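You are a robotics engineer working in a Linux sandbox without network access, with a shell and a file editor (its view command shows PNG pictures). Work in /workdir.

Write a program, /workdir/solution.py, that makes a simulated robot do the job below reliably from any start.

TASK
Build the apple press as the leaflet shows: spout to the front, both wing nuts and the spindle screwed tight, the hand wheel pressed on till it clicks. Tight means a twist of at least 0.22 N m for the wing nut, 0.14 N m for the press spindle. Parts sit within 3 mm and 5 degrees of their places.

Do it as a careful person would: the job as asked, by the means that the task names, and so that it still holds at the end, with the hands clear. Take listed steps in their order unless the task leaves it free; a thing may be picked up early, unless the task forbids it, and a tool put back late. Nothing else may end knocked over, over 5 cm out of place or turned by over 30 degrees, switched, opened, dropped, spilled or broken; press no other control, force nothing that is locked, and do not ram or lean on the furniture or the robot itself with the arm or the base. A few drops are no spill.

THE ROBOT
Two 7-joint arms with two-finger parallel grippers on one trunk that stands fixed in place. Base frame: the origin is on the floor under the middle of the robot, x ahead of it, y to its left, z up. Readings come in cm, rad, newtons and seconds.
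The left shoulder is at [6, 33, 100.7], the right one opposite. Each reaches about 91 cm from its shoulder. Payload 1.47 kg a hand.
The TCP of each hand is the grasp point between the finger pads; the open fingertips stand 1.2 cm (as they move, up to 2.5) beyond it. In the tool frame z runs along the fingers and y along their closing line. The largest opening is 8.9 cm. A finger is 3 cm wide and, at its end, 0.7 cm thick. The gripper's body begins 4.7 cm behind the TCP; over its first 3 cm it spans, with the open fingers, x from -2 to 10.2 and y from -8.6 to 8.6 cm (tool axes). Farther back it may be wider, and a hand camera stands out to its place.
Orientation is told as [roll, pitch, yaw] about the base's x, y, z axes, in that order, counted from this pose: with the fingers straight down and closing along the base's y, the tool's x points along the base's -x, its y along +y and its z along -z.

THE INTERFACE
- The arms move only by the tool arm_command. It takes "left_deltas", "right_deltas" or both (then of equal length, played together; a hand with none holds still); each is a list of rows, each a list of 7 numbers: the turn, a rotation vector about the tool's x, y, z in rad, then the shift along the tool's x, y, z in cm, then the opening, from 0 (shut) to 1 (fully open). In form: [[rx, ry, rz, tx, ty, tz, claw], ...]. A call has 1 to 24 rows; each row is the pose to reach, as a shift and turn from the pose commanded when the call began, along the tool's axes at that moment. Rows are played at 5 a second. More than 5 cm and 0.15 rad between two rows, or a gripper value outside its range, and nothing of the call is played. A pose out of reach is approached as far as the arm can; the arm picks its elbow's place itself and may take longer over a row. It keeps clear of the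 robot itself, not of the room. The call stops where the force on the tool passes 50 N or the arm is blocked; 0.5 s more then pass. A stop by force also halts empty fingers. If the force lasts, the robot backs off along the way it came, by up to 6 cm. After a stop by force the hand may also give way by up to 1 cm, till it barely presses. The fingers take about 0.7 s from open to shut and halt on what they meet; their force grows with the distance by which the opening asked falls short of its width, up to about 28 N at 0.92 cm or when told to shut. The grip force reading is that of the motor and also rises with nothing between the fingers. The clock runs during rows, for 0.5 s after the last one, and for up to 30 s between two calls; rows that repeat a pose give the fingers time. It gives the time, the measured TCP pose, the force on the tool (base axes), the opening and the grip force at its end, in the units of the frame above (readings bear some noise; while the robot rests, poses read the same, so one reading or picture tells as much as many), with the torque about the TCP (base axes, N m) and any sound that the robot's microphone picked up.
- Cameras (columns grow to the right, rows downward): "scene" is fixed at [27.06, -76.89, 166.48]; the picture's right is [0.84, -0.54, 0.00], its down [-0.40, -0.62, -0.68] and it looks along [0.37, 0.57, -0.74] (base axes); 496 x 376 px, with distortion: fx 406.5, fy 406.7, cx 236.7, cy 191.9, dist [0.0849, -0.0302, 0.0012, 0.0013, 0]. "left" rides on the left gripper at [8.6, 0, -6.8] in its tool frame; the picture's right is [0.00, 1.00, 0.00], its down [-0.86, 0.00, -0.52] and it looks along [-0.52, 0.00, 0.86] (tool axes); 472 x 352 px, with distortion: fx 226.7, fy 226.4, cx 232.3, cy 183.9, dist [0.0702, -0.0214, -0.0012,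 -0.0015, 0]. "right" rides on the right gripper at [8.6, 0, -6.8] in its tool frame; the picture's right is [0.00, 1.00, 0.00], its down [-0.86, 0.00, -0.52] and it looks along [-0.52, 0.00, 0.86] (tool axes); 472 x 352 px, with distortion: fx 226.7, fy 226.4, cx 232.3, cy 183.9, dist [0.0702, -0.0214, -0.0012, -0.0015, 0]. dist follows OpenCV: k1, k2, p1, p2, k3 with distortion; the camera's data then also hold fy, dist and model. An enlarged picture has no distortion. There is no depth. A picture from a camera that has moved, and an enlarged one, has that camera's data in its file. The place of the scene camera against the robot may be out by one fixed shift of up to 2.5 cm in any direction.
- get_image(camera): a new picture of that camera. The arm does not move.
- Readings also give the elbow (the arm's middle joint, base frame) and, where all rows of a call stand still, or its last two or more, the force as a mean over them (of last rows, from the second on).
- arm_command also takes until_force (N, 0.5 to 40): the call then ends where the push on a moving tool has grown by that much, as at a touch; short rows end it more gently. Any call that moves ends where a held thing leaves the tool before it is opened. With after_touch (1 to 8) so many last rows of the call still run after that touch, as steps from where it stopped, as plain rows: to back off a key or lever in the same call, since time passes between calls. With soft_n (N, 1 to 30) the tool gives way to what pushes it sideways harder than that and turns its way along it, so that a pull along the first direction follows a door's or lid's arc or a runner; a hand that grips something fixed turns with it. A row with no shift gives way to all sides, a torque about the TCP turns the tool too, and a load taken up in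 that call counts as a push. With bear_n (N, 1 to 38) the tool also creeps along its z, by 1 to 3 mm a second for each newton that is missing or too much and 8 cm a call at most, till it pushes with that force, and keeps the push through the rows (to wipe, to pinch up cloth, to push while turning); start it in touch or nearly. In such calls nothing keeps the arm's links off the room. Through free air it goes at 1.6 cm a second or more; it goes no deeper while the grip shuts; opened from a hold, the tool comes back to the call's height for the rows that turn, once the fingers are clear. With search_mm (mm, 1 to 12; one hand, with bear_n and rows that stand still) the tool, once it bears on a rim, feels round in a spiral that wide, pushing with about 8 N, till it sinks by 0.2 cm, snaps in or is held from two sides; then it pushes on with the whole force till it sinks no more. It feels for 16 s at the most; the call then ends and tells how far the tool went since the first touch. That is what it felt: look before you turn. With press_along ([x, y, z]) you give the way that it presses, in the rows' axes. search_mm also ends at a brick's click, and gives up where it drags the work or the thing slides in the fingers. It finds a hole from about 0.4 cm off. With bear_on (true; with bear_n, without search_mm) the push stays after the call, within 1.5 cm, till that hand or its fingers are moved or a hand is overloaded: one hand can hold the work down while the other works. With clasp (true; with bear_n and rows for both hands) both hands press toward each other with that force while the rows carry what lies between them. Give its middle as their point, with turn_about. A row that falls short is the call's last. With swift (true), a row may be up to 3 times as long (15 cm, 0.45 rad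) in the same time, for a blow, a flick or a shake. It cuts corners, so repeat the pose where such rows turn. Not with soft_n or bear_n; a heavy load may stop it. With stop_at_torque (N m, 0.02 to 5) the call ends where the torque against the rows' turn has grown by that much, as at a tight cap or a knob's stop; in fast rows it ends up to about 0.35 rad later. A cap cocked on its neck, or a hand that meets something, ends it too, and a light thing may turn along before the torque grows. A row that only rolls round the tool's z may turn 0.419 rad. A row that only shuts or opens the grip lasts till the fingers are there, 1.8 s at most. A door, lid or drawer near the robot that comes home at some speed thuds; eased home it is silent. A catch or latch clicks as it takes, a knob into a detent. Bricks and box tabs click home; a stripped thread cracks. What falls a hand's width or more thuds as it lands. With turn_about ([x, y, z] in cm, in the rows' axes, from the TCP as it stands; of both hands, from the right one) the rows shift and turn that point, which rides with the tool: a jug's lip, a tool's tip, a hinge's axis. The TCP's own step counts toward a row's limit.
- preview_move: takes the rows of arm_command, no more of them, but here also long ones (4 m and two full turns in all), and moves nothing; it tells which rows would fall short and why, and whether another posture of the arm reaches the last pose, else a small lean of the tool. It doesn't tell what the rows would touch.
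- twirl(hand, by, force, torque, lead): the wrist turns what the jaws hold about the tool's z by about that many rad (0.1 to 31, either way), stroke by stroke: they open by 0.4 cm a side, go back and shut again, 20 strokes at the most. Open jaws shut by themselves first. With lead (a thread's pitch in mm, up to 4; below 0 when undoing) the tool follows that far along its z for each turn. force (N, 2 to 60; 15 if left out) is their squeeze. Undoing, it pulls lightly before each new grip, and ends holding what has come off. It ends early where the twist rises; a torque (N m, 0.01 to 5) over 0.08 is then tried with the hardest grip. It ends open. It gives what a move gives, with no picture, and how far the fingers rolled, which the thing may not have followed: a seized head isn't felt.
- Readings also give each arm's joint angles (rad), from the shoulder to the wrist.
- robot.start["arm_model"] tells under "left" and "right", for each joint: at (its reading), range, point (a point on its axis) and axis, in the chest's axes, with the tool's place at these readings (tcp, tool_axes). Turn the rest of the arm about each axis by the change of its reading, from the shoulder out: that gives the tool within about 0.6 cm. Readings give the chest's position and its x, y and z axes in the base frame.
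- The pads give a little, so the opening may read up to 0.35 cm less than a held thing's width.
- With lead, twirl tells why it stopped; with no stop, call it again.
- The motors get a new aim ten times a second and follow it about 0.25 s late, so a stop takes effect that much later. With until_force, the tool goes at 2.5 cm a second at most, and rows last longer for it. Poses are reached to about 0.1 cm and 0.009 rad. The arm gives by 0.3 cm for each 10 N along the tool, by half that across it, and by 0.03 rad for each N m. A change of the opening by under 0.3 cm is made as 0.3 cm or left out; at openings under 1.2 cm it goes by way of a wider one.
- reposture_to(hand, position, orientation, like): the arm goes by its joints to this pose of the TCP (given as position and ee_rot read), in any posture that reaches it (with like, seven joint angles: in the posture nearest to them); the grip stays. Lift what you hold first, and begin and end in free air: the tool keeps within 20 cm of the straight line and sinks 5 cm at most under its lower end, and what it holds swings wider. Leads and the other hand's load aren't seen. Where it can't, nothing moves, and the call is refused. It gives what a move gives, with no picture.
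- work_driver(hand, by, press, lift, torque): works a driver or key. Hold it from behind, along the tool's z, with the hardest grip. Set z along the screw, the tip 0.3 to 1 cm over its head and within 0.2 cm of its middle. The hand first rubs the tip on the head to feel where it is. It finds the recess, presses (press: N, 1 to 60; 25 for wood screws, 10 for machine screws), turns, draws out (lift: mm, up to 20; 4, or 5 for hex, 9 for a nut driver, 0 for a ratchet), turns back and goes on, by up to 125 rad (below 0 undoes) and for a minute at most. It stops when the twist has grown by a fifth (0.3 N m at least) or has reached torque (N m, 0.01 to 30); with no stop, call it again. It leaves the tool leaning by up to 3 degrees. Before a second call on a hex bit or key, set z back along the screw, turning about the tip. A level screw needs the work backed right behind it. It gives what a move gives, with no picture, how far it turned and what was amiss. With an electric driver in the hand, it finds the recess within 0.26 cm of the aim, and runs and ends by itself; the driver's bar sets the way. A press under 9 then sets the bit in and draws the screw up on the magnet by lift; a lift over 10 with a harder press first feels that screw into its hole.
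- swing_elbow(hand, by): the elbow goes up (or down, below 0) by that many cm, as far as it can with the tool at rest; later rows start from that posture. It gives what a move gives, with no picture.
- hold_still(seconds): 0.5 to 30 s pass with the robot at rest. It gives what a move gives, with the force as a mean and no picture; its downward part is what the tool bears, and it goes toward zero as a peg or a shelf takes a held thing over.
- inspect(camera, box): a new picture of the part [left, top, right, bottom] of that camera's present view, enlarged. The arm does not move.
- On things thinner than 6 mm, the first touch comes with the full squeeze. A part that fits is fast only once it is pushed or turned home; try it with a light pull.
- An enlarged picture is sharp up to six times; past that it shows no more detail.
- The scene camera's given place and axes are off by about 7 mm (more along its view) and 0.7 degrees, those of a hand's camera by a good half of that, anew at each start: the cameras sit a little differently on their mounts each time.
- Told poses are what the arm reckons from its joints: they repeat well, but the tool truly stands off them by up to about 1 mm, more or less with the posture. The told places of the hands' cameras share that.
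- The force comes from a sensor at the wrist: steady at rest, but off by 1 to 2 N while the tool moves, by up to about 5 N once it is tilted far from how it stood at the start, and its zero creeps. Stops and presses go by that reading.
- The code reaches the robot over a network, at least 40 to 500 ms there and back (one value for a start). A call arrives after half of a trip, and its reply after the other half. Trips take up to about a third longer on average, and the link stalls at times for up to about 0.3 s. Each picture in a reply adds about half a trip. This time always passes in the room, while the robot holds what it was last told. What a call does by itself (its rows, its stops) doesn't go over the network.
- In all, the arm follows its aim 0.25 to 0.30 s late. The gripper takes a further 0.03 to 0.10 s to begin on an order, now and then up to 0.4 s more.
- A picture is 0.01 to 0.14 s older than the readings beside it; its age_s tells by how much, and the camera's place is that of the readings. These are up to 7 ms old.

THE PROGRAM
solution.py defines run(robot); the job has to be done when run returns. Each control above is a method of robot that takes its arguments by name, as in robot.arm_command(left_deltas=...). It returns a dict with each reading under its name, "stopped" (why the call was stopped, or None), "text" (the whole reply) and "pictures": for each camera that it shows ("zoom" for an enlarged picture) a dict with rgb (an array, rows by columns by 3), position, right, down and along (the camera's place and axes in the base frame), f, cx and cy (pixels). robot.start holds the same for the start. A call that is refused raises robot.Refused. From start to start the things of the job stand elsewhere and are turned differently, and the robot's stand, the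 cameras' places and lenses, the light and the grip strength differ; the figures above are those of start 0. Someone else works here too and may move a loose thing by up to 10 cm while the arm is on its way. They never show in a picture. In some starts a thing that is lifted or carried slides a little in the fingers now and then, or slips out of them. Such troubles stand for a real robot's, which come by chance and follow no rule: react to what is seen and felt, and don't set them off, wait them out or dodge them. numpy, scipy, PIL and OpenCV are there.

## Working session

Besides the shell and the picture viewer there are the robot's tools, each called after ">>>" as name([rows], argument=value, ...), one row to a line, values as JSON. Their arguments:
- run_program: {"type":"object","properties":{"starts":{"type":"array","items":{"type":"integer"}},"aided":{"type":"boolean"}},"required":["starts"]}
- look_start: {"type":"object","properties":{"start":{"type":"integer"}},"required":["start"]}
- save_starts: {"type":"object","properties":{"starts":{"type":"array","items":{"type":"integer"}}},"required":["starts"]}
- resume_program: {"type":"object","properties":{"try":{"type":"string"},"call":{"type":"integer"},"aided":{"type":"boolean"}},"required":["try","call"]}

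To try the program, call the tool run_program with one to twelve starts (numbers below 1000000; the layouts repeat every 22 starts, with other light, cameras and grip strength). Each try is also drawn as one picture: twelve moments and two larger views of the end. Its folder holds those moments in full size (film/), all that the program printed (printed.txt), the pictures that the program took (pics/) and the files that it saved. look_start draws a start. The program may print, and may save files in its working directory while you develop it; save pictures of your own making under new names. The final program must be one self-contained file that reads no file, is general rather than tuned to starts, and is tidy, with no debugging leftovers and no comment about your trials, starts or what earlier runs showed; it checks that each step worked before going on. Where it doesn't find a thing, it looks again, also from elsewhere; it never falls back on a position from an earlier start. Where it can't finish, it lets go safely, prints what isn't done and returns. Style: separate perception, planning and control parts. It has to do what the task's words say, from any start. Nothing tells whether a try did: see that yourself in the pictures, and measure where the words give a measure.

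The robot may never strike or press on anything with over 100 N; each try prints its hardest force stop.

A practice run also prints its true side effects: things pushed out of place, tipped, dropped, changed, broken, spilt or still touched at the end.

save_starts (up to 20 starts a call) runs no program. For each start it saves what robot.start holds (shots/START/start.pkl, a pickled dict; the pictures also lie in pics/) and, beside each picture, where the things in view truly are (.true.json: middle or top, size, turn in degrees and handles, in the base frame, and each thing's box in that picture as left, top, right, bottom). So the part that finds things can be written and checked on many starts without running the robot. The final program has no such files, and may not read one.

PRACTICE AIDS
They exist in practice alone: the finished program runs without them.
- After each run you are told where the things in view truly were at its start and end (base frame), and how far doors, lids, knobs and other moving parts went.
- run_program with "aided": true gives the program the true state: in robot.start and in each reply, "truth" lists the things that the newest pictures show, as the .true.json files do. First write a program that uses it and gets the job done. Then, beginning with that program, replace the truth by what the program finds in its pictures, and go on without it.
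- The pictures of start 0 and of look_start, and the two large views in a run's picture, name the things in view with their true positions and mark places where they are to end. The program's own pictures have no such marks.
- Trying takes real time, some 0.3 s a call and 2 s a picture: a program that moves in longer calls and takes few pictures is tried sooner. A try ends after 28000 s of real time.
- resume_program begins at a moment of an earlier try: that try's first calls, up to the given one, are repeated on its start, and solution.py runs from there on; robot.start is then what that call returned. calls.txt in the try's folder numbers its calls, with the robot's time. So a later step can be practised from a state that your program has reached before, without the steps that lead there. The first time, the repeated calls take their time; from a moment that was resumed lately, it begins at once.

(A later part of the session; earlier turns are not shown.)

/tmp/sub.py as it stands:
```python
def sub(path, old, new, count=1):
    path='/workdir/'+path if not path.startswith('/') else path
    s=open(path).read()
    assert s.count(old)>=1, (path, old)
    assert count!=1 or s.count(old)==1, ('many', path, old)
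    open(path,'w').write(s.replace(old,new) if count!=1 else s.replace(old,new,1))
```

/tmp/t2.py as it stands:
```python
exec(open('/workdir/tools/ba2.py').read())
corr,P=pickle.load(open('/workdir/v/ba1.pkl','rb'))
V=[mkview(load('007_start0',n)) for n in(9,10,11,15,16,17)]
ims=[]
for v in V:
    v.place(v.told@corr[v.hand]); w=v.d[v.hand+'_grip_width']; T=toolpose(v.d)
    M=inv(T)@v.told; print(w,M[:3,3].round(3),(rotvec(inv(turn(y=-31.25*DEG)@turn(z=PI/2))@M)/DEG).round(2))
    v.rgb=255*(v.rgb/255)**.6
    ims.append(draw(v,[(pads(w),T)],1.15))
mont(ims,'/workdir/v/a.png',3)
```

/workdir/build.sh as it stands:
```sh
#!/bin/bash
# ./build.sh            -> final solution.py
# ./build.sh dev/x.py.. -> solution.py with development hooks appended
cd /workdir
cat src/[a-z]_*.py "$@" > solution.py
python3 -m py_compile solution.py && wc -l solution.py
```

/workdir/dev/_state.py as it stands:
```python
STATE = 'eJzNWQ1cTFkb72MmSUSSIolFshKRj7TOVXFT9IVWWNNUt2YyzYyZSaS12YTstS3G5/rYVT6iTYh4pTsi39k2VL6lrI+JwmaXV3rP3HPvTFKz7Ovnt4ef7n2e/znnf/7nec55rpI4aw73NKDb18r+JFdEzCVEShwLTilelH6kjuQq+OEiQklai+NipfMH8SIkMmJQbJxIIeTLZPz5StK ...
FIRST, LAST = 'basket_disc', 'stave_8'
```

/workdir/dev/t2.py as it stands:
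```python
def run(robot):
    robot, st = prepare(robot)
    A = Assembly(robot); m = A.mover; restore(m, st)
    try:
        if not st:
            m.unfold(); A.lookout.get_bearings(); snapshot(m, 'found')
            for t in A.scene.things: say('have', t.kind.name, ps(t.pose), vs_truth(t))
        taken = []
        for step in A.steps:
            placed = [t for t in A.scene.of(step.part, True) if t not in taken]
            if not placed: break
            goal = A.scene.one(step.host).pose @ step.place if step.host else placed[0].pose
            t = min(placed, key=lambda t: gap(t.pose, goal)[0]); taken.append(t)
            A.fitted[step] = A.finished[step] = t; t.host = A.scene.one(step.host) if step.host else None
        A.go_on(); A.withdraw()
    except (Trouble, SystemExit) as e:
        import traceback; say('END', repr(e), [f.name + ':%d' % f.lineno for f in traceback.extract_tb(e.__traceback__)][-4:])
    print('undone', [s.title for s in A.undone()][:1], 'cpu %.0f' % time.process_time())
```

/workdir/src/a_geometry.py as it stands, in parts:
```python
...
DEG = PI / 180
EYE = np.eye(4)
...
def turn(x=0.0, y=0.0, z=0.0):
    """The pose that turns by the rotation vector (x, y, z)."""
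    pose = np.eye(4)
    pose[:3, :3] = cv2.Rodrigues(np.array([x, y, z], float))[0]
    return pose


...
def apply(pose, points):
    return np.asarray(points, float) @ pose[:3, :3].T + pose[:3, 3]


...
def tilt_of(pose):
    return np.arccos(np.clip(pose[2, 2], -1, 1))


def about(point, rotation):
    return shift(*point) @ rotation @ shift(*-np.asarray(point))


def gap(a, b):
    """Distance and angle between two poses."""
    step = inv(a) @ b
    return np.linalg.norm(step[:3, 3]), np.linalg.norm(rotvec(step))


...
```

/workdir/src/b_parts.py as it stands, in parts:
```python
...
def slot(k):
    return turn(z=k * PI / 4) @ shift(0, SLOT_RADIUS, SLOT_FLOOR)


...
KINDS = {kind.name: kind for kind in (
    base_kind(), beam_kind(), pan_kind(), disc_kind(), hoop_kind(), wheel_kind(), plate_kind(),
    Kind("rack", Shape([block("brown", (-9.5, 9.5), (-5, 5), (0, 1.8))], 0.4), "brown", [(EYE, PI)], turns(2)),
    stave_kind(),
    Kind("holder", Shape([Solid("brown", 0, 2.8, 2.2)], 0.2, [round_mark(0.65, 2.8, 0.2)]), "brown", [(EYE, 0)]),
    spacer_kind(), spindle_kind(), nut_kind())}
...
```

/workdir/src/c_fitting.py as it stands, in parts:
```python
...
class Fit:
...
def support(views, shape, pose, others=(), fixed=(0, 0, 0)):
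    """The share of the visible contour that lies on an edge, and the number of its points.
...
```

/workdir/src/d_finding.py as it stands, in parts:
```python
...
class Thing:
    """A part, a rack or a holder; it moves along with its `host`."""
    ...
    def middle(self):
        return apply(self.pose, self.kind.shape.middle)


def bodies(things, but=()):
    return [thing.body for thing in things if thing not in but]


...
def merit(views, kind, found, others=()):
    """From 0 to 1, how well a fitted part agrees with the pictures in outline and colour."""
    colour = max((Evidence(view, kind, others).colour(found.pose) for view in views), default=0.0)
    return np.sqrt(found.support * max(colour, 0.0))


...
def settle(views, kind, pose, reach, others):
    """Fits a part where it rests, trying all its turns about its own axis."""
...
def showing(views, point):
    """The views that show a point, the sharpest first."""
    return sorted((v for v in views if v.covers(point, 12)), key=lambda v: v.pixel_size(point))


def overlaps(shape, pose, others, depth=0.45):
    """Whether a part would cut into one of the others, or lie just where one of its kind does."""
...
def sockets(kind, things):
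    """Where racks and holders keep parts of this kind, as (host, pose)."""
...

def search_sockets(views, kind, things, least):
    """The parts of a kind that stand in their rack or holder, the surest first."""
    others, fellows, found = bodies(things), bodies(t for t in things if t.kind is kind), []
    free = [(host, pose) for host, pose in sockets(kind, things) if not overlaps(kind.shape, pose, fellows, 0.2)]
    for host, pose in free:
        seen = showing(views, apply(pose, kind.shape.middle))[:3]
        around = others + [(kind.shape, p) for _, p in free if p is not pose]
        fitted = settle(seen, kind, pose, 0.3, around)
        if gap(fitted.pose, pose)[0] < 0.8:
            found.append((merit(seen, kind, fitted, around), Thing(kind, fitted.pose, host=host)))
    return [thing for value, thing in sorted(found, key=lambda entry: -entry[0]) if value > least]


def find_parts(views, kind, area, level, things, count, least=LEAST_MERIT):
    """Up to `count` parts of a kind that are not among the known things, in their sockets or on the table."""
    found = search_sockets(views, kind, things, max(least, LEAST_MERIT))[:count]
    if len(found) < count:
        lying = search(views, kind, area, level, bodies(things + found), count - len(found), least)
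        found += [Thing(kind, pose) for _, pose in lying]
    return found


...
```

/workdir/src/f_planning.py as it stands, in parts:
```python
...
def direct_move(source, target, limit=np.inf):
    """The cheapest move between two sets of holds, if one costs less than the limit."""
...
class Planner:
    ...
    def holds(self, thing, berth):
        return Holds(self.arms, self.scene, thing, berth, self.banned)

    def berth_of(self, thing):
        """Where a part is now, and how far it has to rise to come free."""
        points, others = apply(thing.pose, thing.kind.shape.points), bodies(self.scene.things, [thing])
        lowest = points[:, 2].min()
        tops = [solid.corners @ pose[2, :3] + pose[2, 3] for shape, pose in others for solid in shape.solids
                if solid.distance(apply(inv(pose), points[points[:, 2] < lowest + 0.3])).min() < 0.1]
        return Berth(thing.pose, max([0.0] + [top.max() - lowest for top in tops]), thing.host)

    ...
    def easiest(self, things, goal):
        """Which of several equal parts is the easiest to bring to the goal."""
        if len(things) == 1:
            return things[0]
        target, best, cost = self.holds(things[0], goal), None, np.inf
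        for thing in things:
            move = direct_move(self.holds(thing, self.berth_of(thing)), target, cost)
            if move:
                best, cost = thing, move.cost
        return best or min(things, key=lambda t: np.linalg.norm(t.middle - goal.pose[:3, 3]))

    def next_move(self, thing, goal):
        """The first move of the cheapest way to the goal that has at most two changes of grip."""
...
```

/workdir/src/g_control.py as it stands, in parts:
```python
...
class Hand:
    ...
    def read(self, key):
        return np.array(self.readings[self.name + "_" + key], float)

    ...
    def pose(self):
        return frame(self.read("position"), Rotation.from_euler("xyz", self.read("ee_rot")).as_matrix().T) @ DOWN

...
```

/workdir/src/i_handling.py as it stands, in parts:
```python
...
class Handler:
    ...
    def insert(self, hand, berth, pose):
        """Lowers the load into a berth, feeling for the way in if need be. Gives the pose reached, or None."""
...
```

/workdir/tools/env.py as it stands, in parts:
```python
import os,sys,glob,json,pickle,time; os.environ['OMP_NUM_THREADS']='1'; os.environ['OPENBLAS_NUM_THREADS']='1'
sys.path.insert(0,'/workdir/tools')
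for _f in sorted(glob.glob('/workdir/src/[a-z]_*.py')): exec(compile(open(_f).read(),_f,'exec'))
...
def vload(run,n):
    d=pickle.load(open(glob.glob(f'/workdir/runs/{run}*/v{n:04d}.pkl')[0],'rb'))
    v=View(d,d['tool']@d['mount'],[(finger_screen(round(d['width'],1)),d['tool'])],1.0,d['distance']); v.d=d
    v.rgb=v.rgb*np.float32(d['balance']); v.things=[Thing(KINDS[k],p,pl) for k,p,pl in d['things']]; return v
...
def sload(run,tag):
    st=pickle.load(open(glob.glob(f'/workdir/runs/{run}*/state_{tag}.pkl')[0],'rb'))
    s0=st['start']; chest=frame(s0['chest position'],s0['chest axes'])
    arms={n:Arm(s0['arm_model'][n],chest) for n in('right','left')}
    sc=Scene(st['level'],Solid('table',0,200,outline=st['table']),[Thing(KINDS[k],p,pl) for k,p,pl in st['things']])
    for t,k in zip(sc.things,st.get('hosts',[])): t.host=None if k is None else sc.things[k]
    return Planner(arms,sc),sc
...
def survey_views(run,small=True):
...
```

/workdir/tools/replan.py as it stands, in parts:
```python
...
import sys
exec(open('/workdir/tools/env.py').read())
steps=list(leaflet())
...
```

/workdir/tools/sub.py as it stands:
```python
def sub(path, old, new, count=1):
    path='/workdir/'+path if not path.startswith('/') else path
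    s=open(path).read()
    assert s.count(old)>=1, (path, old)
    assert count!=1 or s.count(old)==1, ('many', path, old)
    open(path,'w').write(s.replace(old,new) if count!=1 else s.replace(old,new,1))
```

```bash
cd /workdir && cat > /tmp/ed.py <<'EOF'
import re,sys
sys.path.insert(0,'/workdir/tools')
from sub import sub
D,F='src/d_finding.py','src/f_planning.py'
sub(F,'''        target, best, cost = self.holds(things[0], goal), None, np.inf
        for thing in things:
            move = direct_move(self.holds(thing, self.berth_of(thing)), target, cost)
            if move:
                best, cost = thing, move.cost
        return best or min(things, key=lambda t: np.linalg.norm(t.middle - goal.pose[:3, 3]))
''','''        target, best, cost = self.holds(things[0], goal), None, np.inf
        sources = {thing: self.holds(thing, self.berth_of(thing)) for thing in things}
        for thing, source in sources.items():
            move = direct_move(source, target, cost)
            if move:
                best, cost = thing, move.cost
        return best or min(things, key=lambda t: (sources[t].best() is None, np.linalg.norm(t.middle - goal.pose[:3, 3])))
''')
sub(D,'''    """The parts of a kind that stand in their rack or holder, the surest first."""
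''','''    """The parts of a kind that stand in their rack or holder, the surest first. A stave may lean in its slot."""
    leans = [about((0, 0, 0.7), turn(x=side * 12.5 * DEG)) for side in (-1, 1) if kind.name == "stave"]
''')
sub(D,'''        fitted = settle(seen, kind, pose, 0.3, around)
        if gap(fitted.pose, pose)[0] < 0.8:
            found.append((merit(seen, kind, fitted, around), Thing(kind, fitted.pose, host=host)))
''','''        best = (0.0, None)
        for lean in [EYE] + leans:
            fitted = settle(seen, kind, pose @ lean, 0.3, around)
            value = merit(seen, kind, fitted, around) - (0 if lean is EYE else 0.1)
            if gap(fitted.pose, pose)[0] < 0.8 and value > best[0]:
                best = value, Thing(kind, fitted.pose, host=host)
        found.append(best)
''')
EOF
python3 /tmp/ed.py; cat > /tmp/e.py <<'EOF'
exec(open('/workdir/tools/env.py').read())
pl,sc=sload('041_start31','basket_disc'); kind=KINDS['stave']
ns=sorted(int(f[-8:-4]) for f in glob.glob('/workdir/runs/050_start31/v*.pkl'))
for last in (383,441,502):
    views=[vload('050',n) for n in ns[ns.index(last)-2:ns.index(last)+1]]
    for vs in (views,views[:1],views[1:2],views[2:]):
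        r=search_sockets(vs,kind,views[0].things,0.48)
        print(last,len(vs),[(t.middle.round(1),round(tilt_of(t.pose)/DEG),round(merit(vs,kind,Fit(t.pose,*support(vs,kind.shape,t.pose,bodies(views[0].things))),bodies(views[0].things)),2)) for t in r])
for d in sorted(glob.glob('/workdir/runs/04[01]_*'))+sorted(glob.glob('/workdir/runs/037_*')):
    run=os.path.basename(d); pl,sc=sload(run,'found'); t0=time.time()
    r=search_sockets(survey_views(run,False),kind,[t for t in sc.things if t.kind is not kind],0.48)
    print(run,len(r),[round(tilt_of(t.pose)/DEG) for t in r],'%.1f'%(time.time()-t0))
EOF
python3 /tmp/e.py
```

```text
383 3 []
383 1 []
383 1 []
383 1 []
441 3 []
441 1 []
441 1 []
441 1 []
502 3 []
502 1 []
502 1 []
502 1 []
040_start25 8 [0, 0, 0, 0, 0, 0, 0, 0] 1.2
040_start26 8 [0, 0, 0, 0, 0, 0, 0, 0] 1.2
040_start27 8 [0, 0, 0, 0, 0, 0, 0, 0] 1.3
040_start29 8 [0, 0, 0, 0, 0, 0, 0, 0] 1.3
040_start30 8 [0, 0, 0, 0, 0, 0, 0, 0] 1.1
040_start32 8 [0, 0, 0, 0, 0, 0, 0, 0] 1.2
041_start31 8 [0, 0, 0, 0, 0, 0, 0, 0] 1.2
041_start33 8 [0, 0, 0, 0, 0, 0, 0, 0] 1.1
041_start45 8 [0, 0, 0, 0, 0, 0, 0, 0] 1.1
041_start47 8 [0, 0, 0, 0, 0, 0, 0, 0] 1.1
037_start22 8 [0, 0, 0, 0, 0, 0, 0, 0] 1.2
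037_start23 8 [0, 0, 0, 0, 0, 0, 0, 0] 1.1
037_start24 8 [0, 0, 0, 0, 0, 0, 0, 0] 1.2
037_start28 8 [0, 0, 0, 0, 0, 0, 0, 0] 1.2
```

```bash
cd /workdir && python3 - <<'EOF'
s=open('/workdir/src/d_finding.py').read()
a=s.index('def search_sockets'); b=s.index('def find_parts')
new='''def search_sockets(views, kind, things, least):
    """The parts of a kind that stand in their rack or holder, the surest first. A stave may lean in its slot."""
    others, fellows, found = bodies(things), bodies(t for t in things if t.kind is kind), []
    leans = [EYE] + [about((0, 0, 0.7), turn(x=side * 12.5 * DEG)) for side in (-1, 1) if kind.name == "stave"]
    free = [(host, pose) for host, pose in sockets(kind, things)
            if not all(overlaps(kind.shape, pose @ lean, fellows, 0.2) for lean in leans)]
    for host, pose in free:
        seen = showing(views, apply(pose, kind.shape.middle))[:3]
        around, best = others + [(kind.shape, p) for _, p in free if p is not pose], (0.0, None)
        for lean in leans:
            fitted = settle(seen, kind, pose @ lean, 0.3, around)
            value = merit(seen, kind, fitted, around) - (0 if lean is EYE else 0.08)
            if gap(fitted.pose, pose)[0] < 0.8 and value > best[0]:
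                best = value, Thing(kind, fitted.pose, host=host)
        found.append(best)
    return [thing for value, thing in sorted(found, key=lambda entry: -entry[0]) if value > least]


'''
open('/workdir/src/d_finding.py','w').write(s[:a]+new+s[b:])
EOF
python3 /tmp/e.py
```

```text
383 3 [(array([53.2, 17.6, 78.4]), 13, np.float64(0.82))]
383 1 [(array([53.2, 17.6, 78.4]), 13, np.float64(0.93))]
383 1 [(array([53.1, 17.6, 78.4]), 13, np.float64(0.7))]
383 1 [(array([53.1, 17.7, 78.4]), 13, np.float64(0.83))]
441 3 [(array([53.1, 17.7, 78.4]), 13, np.float64(0.94))]
441 1 [(array([53.1, 17.8, 78.4]), 13, np.float64(0.98))]
441 1 [(array([53.1, 17.8, 78.4]), 13, np.float64(0.9))]
441 1 [(array([53.1, 17.7, 78.4]), 13, np.float64(0.84))]
502 3 [(array([53.1, 17.7, 78.4]), 13, np.float64(0.88))]
502 1 [(array([53.1, 17.7, 78.4]), 13, np.float64(0.66))]
502 1 [(array([53.1, 17.7, 78.4]), 13, np.float64(0.9))]
502 1 [(array([53.2, 17.7, 78.4]), 13, np.float64(0.91))]
040_start25 8 [0, 0, 0, 0, 0, 0, 0, 0] 1.1
040_start26 8 [0, 0, 0, 0, 0, 0, 0, 0] 1.1
040_start27 8 [0, 0, 0, 0, 0, 0, 0, 0] 1.2
040_start29 8 [0, 0, 0, 0, 0, 0, 0, 0] 1.2
040_start30 8 [0, 0, 0, 0, 0, 0, 0, 0] 1.0
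040_start32 8 [0, 0, 0, 0, 0, 0, 0, 0] 1.1
041_start31 8 [0, 0, 0, 0, 0, 0, 0, 0] 1.1
041_start33 8 [0, 0, 0, 0, 0, 0, 0, 0] 1.1
041_start45 8 [0, 0, 0, 0, 0, 0, 0, 0] 1.1
041_start47 8 [0, 0, 0, 0, 0, 0, 0, 0] 1.0
037_start22 8 [0, 0, 0, 0, 0, 0, 0, 0] 1.1
037_start23 8 [0, 0, 0, 0, 0, 0, 0, 0] 1.0
037_start24 8 [0, 0, 0, 0, 0, 0, 0, 0] 1.1
037_start28 8 [0, 0, 0, 0, 0, 0, 0, 0] 1.1
```

```bash
cd /workdir && ./build.sh dev/hooks.py dev/t2.py && python3 -c "import solution" && df -h /workdir | tail -1
```

```text
2914 solution.py
/dev/vda        252G  5.1G   77G   7% /
```

>>> run_program(starts=[44,46,48,49], aided=false)

```text
start 44: the program ran to its end; ended at 1796 s after 652 calls; force stops 0; side effects: none; picture: runs/051_start44/film.png
truly, at the start (base frame, cm): apple press base middle [72.4, -10.9, 82.9], turned 94.0 degrees; juice pan middle [80.3, 15.4, 75.2], turned -83.0 degrees; basket disc middle [79.8, -34.1, 75.6], turned -89.0 degrees; basket stave middle [52.5, 25.3, 78.3], turned -88.0 degrees; basket stave middle [52.6, 20.7, 78.3], turned -88.0 degrees; basket stave middle [52.8, 16.1, 78.3], turned -88.0 degrees; basket stave middle [52.9, 11.5, 78.3], turned -88.0 degrees; basket stave middle [58.9, 25.5, 78.3], turned -88.0 degrees; basket stave middle [59.0, 20.9, 78.3], turned -88.0 degrees; basket stave middle [59.2, 16.3, 78.3], turned -88.0 degrees; basket stave middle [59.3, 11.7, 78.3], turned -88.0 degrees; basket hoop middle [85.1, -52.9, 74.8], turned 51.0 degrees; pressing plate middle [70.4, 37.3, 77.1], turned 35.0 degrees; cross beam middle [57.4, -6.3, 75.6], turned 87.0 degrees; brass spacer middle [67.6, -33.7, 76.0], turned -13.0 degrees; brass spacer middle [86.0, -14.4, 76.0], turned 73.0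 degrees
truly, at the end (base frame, cm): apple press base middle [65.3, -12.5, 82.9], turned 104.0 degrees; juice pan middle [67.0, -12.1, 76.5], turned 104.0 degrees; basket disc middle [65.4, -12.5, 77.3], turned -76.0 degrees; basket stave middle [61.2, -10.0, 80.0], turned -121.0 degrees; basket stave middle [67.9, -8.3, 80.0], turned 149.0 degrees; basket stave middle [62.9, -16.7, 80.0], turned 149.0 degrees; basket stave middle [69.6, -15.0, 80.0], turned -121.0 degrees; basket stave middle [70.2, -11.4, 80.0], turned -76.0 degrees; basket stave middle [60.6, -13.7, 80.0], turned -76.0 degrees; basket stave middle [64.2, -7.8, 80.0], turned -166.0 degrees; basket stave middle [66.6, -17.3, 80.0], turned -165.0 degrees; basket hoop middle [65.3, -12.5, 83.2], turned 104.0 degrees; pressing plate middle [65.2, -12.4, 82.0], turned 4.0 degrees; cross beam middle [65.3, -12.4, 89.1], turned 104.0 degrees; brass spacer middle [67.9, -22.9, 85.5], turned 3.0 degrees; brass spacer middle [62.7, -1.9, 85.5], turned 117.0 degrees
basket hoop: the hoop slipped
second wing nut: the nut is not where it was
second wing nut: no way to move the nut
second wing nut: no way to move the nut
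second wing nut: no way to move the nut
second wing nut: no way to move the nut
undone ['second wing nut'] cpu 357

start 46: the program ran to its end; ended at 2649 s after 811 calls; force stops 0; side effects: none; picture: runs/051_start46/film.png
truly, at the start (base frame, cm): apple press base middle [71.1, -10.1, 82.9], turned -81.0 degrees; juice pan middle [75.6, 19.5, 75.2], turned -103.0 degrees; basket disc middle [80.2, -32.6, 75.6], turned -88.0 degrees; basket stave middle [53.3, 28.4, 78.3], turned -86.0 degrees; basket stave middle [53.6, 23.8, 78.3], turned -86.0 degrees; basket stave middle [53.9, 19.2, 78.3], turned -86.0 degrees; basket stave middle [54.2, 14.7, 78.3], turned -86.0 degrees; basket stave middle [59.6, 28.9, 78.3], turned -86.0 degrees; basket stave middle [60.0, 24.3, 78.3], turned -86.0 degrees; basket stave middle [60.3, 19.7, 78.3], turned -86.0 degrees; basket stave middle [60.6, 15.1, 78.3], turned -86.0 degrees; basket hoop middle [83.7, -53.4, 74.8], turned 161.0 degrees; pressing plate middle [75.5, 38.5, 77.1], turned 138.0 degrees; cross beam middle [54.4, -8.0, 75.6], turned -96.0 degrees; brass spacer middle [52.5, -33.6, 76.0], turned 62.0 degrees; brass spacer middle [69.2, -33.9, 76.0], turned 6.0 degrees
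truly, at the end (base frame, cm): apple press base middle [63.3, -9.0, 82.9], turned -80.0 degrees; juice pan middle [61.7, -9.3, 76.5], turned -80.0 degrees; basket disc middle [63.4, -9.1, 77.3], turned 55.0 degrees; basket stave middle [58.5, -9.9, 80.1], turned -80.0 degrees; basket stave middle [68.2, -8.2, 80.0], turned -80.0 degrees; basket stave middle [67.4, -11.8, 80.0], turned -125.0 degrees; basket stave middle [66.2, -5.0, 80.0], turned 145.0 degrees; basket stave middle [60.6, -13.1, 80.0], turned -35.0 degrees; basket stave middle [59.4, -6.3, 80.0], turned -125.0 degrees; basket stave middle [64.3, -13.9, 80.0], turned -169.0 degrees; basket stave middle [62.5, -4.3, 80.0], turned -170.0 degrees; basket hoop middle [63.4, -9.0, 83.2], turned -80.0 degrees; pressing plate middle [63.3, -9.0, 82.0], turned 104.0 degrees; cross beam middle [63.4, -9.0, 89.1], turned -80.0 degrees; brass spacer middle [65.2, -19.6, 85.5], turned 80.0 degrees; brass spacer middle [61.4, 1.6, 85.5], turned 31.0 degrees
basket disc: the disc is not where it was
undone [] cpu 249

start 48: the program ran to its end; ended at 2226 s after 710 calls; force stops 0; side effects: none; picture: runs/051_start48/film.png
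truly, at the start (base frame, cm): apple press base middle [72.5, -18.5, 82.9], turned 0.0 degrees; juice pan middle [82.3, 7.8, 75.2], turned -96.0 degrees; basket disc middle [79.3, -40.0, 75.6], turned -84.0 degrees; basket stave middle [57.0, 19.8, 78.3], turned -97.0 degrees; basket stave middle [56.5, 15.2, 78.3], turned -97.0 degrees; basket stave middle [55.9, 10.6, 78.3], turned -97.0 degrees; basket stave middle [55.4, 6.1, 78.3], turned -97.0 degrees; basket stave middle [63.4, 19.0, 78.3], turned -97.0 degrees; basket stave middle [62.8, 14.4, 78.3], turned -97.0 degrees; basket stave middle [62.3, 9.9, 78.3], turned -97.0 degrees; basket stave middle [61.7, 5.3, 78.3], turned -97.0 degrees; basket hoop middle [79.2, -60.4, 74.8], turned -108.0 degrees; pressing plate middle [73.3, 29.3, 77.1], turned 94.0 degrees; cross beam middle [52.8, -21.8, 75.6], turned -91.0 degrees; brass spacer middle [61.7, -39.5, 76.0], turned 14.0 degrees; brass spacer middle [65.0, -69.5, 76.0], turned -24.0 degrees
truly, at the end (base frame, cm): apple press base middle [65.4, -18.5, 82.9], turned -58.0 degrees; juice pan middle [64.0, -19.4, 76.5], turned -58.0 degrees; basket disc middle [65.4, -18.6, 77.3], turned -58.0 degrees; basket stave middle [70.1, -19.7, 80.0], turned 78.0 degrees; basket stave middle [66.4, -13.8, 80.0], turned 167.0 degrees; basket stave middle [60.6, -17.5, 80.0], turned -103.0 degrees; basket stave middle [64.2, -23.3, 80.0], turned 167.0 degrees; basket stave middle [61.2, -21.2, 80.0], turned 122.0 degrees; basket stave middle [69.5, -16.0, 80.0], turned -58.0 degrees; basket stave middle [67.9, -22.7, 80.0], turned -148.0 degrees; basket stave middle [62.8, -14.4, 80.0], turned -148.0 degrees; basket hoop middle [65.4, -18.6, 83.2], turned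 -58.0 degrees; pressing plate middle [65.4, -18.6, 82.0], turned 77.0 degrees; cross beam middle [65.3, -18.5, 89.1], turned -59.0 degrees; brass spacer middle [71.0, -27.6, 85.5], turned 15.0 degrees; brass spacer middle [59.8, -9.3, 85.5], turned 23.0 degrees
pressing plate: the plate slipped
spindle: the spindle stands otherwise than was planned for
undone [] cpu 205

start 49: the program ran to its end; ended at 2762 s after 858 calls; force stops 0; side effects: none; picture: runs/051_start49/film.png
truly, at the start (base frame, cm): apple press base middle [72.5, -11.3, 82.9], turned -89.0 degrees; juice pan middle [72.6, 17.0, 75.2], turned 172.0 degrees; basket disc middle [85.1, -37.4, 75.6], turned 95.0 degrees; basket stave middle [52.6, 26.3, 78.3], turned -88.0 degrees; basket stave middle [52.7, 21.7, 78.3], turned -88.0 degrees; basket stave middle [52.9, 17.1, 78.3], turned -88.0 degrees; basket stave middle [53.0, 12.5, 78.3], turned -88.0 degrees; basket stave middle [59.0, 26.5, 78.3], turned -88.0 degrees; basket stave middle [59.1, 21.9, 78.3], turned -88.0 degrees; basket stave middle [59.3, 17.3, 78.3], turned -88.0 degrees; basket stave middle [59.4, 12.7, 78.3], turned -88.0 degrees; basket hoop middle [74.2, -55.6, 74.8], turned 110.0 degrees; pressing plate middle [64.9, 37.2, 77.1], turned 67.0 degrees; cross beam middle [58.0, -7.7, 75.6], turned -88.0 degrees; brass spacer middle [52.0, -39.7, 76.0], turned -14.0 degrees; brass spacer middle [72.5, -40.6, 76.0], turned -176.0 degrees
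truly, at the end (base frame, cm): apple press base middle [63.5, -9.1, 82.9], turned -93.0 degrees; juice pan middle [61.9, -9.0, 76.5], turned -94.0 degrees; basket disc middle [63.6, -9.1, 77.3], turned 133.0 degrees; basket stave middle [63.4, -13.9, 80.1], turned 178.0 degrees; basket stave middle [63.7, -4.2, 80.0], turned 178.0 degrees; basket stave middle [67.1, -5.8, 80.1], turned 133.0 degrees; basket stave middle [60.2, -5.4, 80.1], turned -137.0 degrees; basket stave middle [58.7, -8.9, 80.0], turned -92.0 degrees; basket stave middle [68.3, -9.3, 80.1], turned 88.0 degrees; basket stave middle [66.8, -12.6, 80.1], turned -137.0 degrees; basket stave middle [60.1, -12.5, 80.0], turned -47.0 degrees; basket hoop middle [63.2, -8.9, 83.2], turned 86.0 degrees; pressing plate middle [63.5, -9.1, 82.0], turned 18.0 degrees; cross beam middle [63.6, -9.1, 89.1], turned -94.0 degrees; brass spacer middle [62.9, -19.8, 85.5], turned 12.0 degrees; brass spacer middle [64.2, 1.7, 85.5], turned -151.0 degrees
first wing nut: the nut sits askew
undone [] cpu 214
```

```bash
cd /workdir; ls; ls -d runs/051* 2>/dev/null || ls -d */051* ; cat lg; wc -l src/*.py
```

```text
__pycache__
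build.sh
dev
exp
fl
lg
pics
res.sh
res10.sh
runs
shots
sm
solution.py
solution_034.py
solution_042.py
src
src_bak025
start0
tb
tmp
tools
v
v_old
runs/051_start44
runs/051_start46
runs/051_start48
runs/051_start49
#!/bin/bash
# lg RUN [from-call] [to-call]: event log without travel lines
grep -v travel /workdir/runs/$1*/log.txt | awk -v a=${2:-0} -v b=${3:-99999} '{n=$1; gsub(/[][]/,"",n); if (n+0==0 || (n+0>=a && n+0<=b)) print}' | tr -s ' ' | sed 's/\[ /[/g; s/ \]/]/g; s/(true tilt 0)//; s/arm_command //' | cut -c1-${W:-230}
   257 src/a_geometry.py
   247 src/b_parts.py
   295 src/c_fitting.py
   355 src/d_finding.py
   107 src/e_kinematics.py
   596 src/f_planning.py
   221 src/g_control.py
   242 src/h_lookout.py
   225 src/i_handling.py
   189 src/j_assembly.py
  2734 total
```

```bash
cd /workdir; python3 tools/ends.py 051; W=200 ./lg 051_start44 | tail -60
```

```text
051_start44 no base
051_start46 no base
051_start48 no base
051_start49 no base
[556] refit spacer sup 0.92 n94 [-0.043 -0.074 0.] [-0. -0. 0.] 
[561] grasp spacer sup 0.91 n174 tool-frame [0.038 0.004 0.002] [-0. 0.07 -0.02] w 2.21 
[564] grasp spacer sup 0.92 n174 tool-frame [0.008 0.001 0.001] [-0. 0.05 -0.01] w 2.21 
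[565] refit base sup 0.67 n377 [-0.071 -0.003 0.006] [0. 0. 0.01] 
[568] {'until_force': 5.0} -> stopped in row 24 (right hand): TOUCH
[568] lower spacer proud 0.04 [0.068 0.052 0.039] [0.39 0.08 -0.03] [0.1 0.2 0.6] [-0.06 0.01 0.] 
[571] refit spacer sup 0.99 n86 [0.1 0.051 0.] [0. 0. -0.] 
[571] fit_part misfit [0.1 0.051 0.] [0. 0. -0.]
[571] SNAPSHOT second_spacer
[571] ===== cross beam cpu 175
[571] routable beam c2.1 left w3.4 t22>22 [64.07 48.09 74.04] y179.8 t0.0 -> [65.2 -12.42 87.53] y103.9 t0.0 base
[578] refit beam sup 0.86 n237 [-0.032 -0.003 0.] [0. 0. -0.02] 
[583] grasp beam sup 0.72 n126 tool-frame [-0.007 -0.003 -0.] [-0. -0.02 -0.01] w 3.4 
[588] grasp beam sup 0.84 n129 tool-frame [-0.005 -0.003 0.] [-0. -0.03 -0.07] w 3.4 
[589] refit base sup 0.78 n142 [0.075 -0.084 -0.004] [0. 0. -0.03] 
[592] {'until_force': 5.0} -> stopped in row 9 (left hand): TOUCH
[592] lower beam proud 0.02 [-0.04 -0.008 0.018] [0.05 0.05 -0.25] [0.4 -0.4 -1.8] [0.11 0.08 0.09] 
[595] refit beam sup 0.85 n232 [-0.051 0.007 0.] [0. -0. -0.37] 
[595] fit_part misfit [-0.051 0.007 0.] [-0. -0. -0.37]
[595] SNAPSHOT cross_beam
[595] ===== first wing nut cpu 177
[595] routable nut c0.1 right w4.5 t0>0 [54.02 -58.08 74.04] y-0.6 t0.0 -> [67.87 -22.95 90.67] y103.9 t0.0 base
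[601] refit nut sup 0.84 n299 [0.028 0.014 0.] [0. -0. -0.53] 
[606] grasp nut sup 0.88 n288 tool-frame [0.011 0.011 0.] [-0.04 0. 0.3] w 4.56 
[610] grasp nut sup 0.94 n288 tool-frame [0.001 0.006 0.] [-0.04 0.02 0.28] w 4.56 
[611] refit base sup 0.57 n357 [-0.013 0.052 -0.01] [0. 0. 0.15] 
[613] {'until_force': 5.0} -> stopped in row 20 (right hand): TOUCH
[613] lower nut proud 0.05 [-0.023 -0.054 0.052] [-0.09 0.02 -0.04] [0.6 0.2 0.8] [-0.04 0.11 0.01] 
[616] refit nut sup 0.92 n291 [-0.047 -0.057 0.] [0. 0. 0.08] 
[616] fit_part misfit [-0.047 -0.057 -0.] [0. 0. 0.08]
[618] refit nut sup 0.92 n291 [0.005 -0.003 -0.02] [0. 0. 0.03] 
[620] twirl {'hand': 'right', 'by': 12.566370614359172, 'lead': 1.25, 'torque': 0.08, 'force': 28.0} -> fingers rolled: 12.566 | strokes: 6
[622] refit nut sup 0.91 n288 [0.004 0.006 -0.005] [0. 0. -0.48] 
[624] twirl {'hand': 'right', 'by': 12.566370614359172, 'lead': 1.25, 'torque': 0.08, 'force': 28.0} -> fingers rolled: 12.566 | strokes: 6
[626] refit nut sup 0.92 n269 [0.007 -0.006 -0.057] [0. 0. -0.02] 
[628] twirl {'hand': 'right', 'by': 12.566370614359172, 'lead': 1.25, 'torque': 0.08, 'force': 28.0} -> fingers rolled: 12.409 | strokes: 7 | stopped: the twist at the wrist rose to the torque asked f
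[630] refit nut sup 0.83 n275 [0.006 -0.004 -0.035] [0. 0. -4.62] 
[633] refit nut sup 0.85 n271 [-0.006 0.002 -0.03] [0. 0. 0.19] 
[637] {'stop_at_torque': 0.33} -> stopped in row 14 (right hand): the torque grew by the amount asked; the commanded pose is now the measured one
[640] refit nut sup 0.83 n293 [0.002 0.002 0.015] [0. -0. -12.4] 
[640] SNAPSHOT first_wing_nut
[640] ===== second wing nut cpu 182
[640] routable nut c6.2 right w4.5 t15>43 [59.01 -42.46 74.94] y-106.0 t90.0 -> [54. -57.86 74.51] y180.0 t32.0 None
[643] refit nut sup 0.01 n261 [0.293 -0.162 0.] [0. 0. -0.22] 
[643] sight NOT SEEN nut
[643] TROUBLE Lost('the nut is not where it was') ['carry:2452', 'take:2384', 'grip:2376', 'reach_for:2358']
[650] tumble nut 0.72 [60.73 -36.04 74.91] y80.7 t89.9 [59.624 -35.855 74.913] [-0.291 -0.957 0.002] []
[652] study nut True [60.7 -36.07 74.94] y-99.6 t90.0
[652] look_near nut lacks 0
[652] ===== second wing nut cpu 215
[652] TROUBLE Trouble('no way to move the nut') ['bring:2458', 'carry:2451', 'g:2855', 'routable:1598']
[652] ===== second wing nut cpu 243
[652] TROUBLE Trouble('no way to move the nut') ['bring:2458', 'carry:2451', 'g:2855', 'routable:1598']
[652] ===== second wing nut cpu 272
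[652] TROUBLE Trouble('no way to move the nut') ['bring:2458', 'carry:2451', 'g:2855', 'routable:1598']
[652] ===== second wing nut cpu 300
[652] TROUBLE Trouble('no way to move the nut') ['bring:2458', 'carry:2451', 'g:2855', 'routable:1598']
[652] ===== second wing nut cpu 328
[652] TROUBLE Trouble('no way to move the nut') ['bring:2458', 'carry:2451', 'g:2855', 'routable:1598']
[652] END SystemExit() ['run:2911', 'go_on:2714', 'attempt:2699', 'work_on:2874']
```

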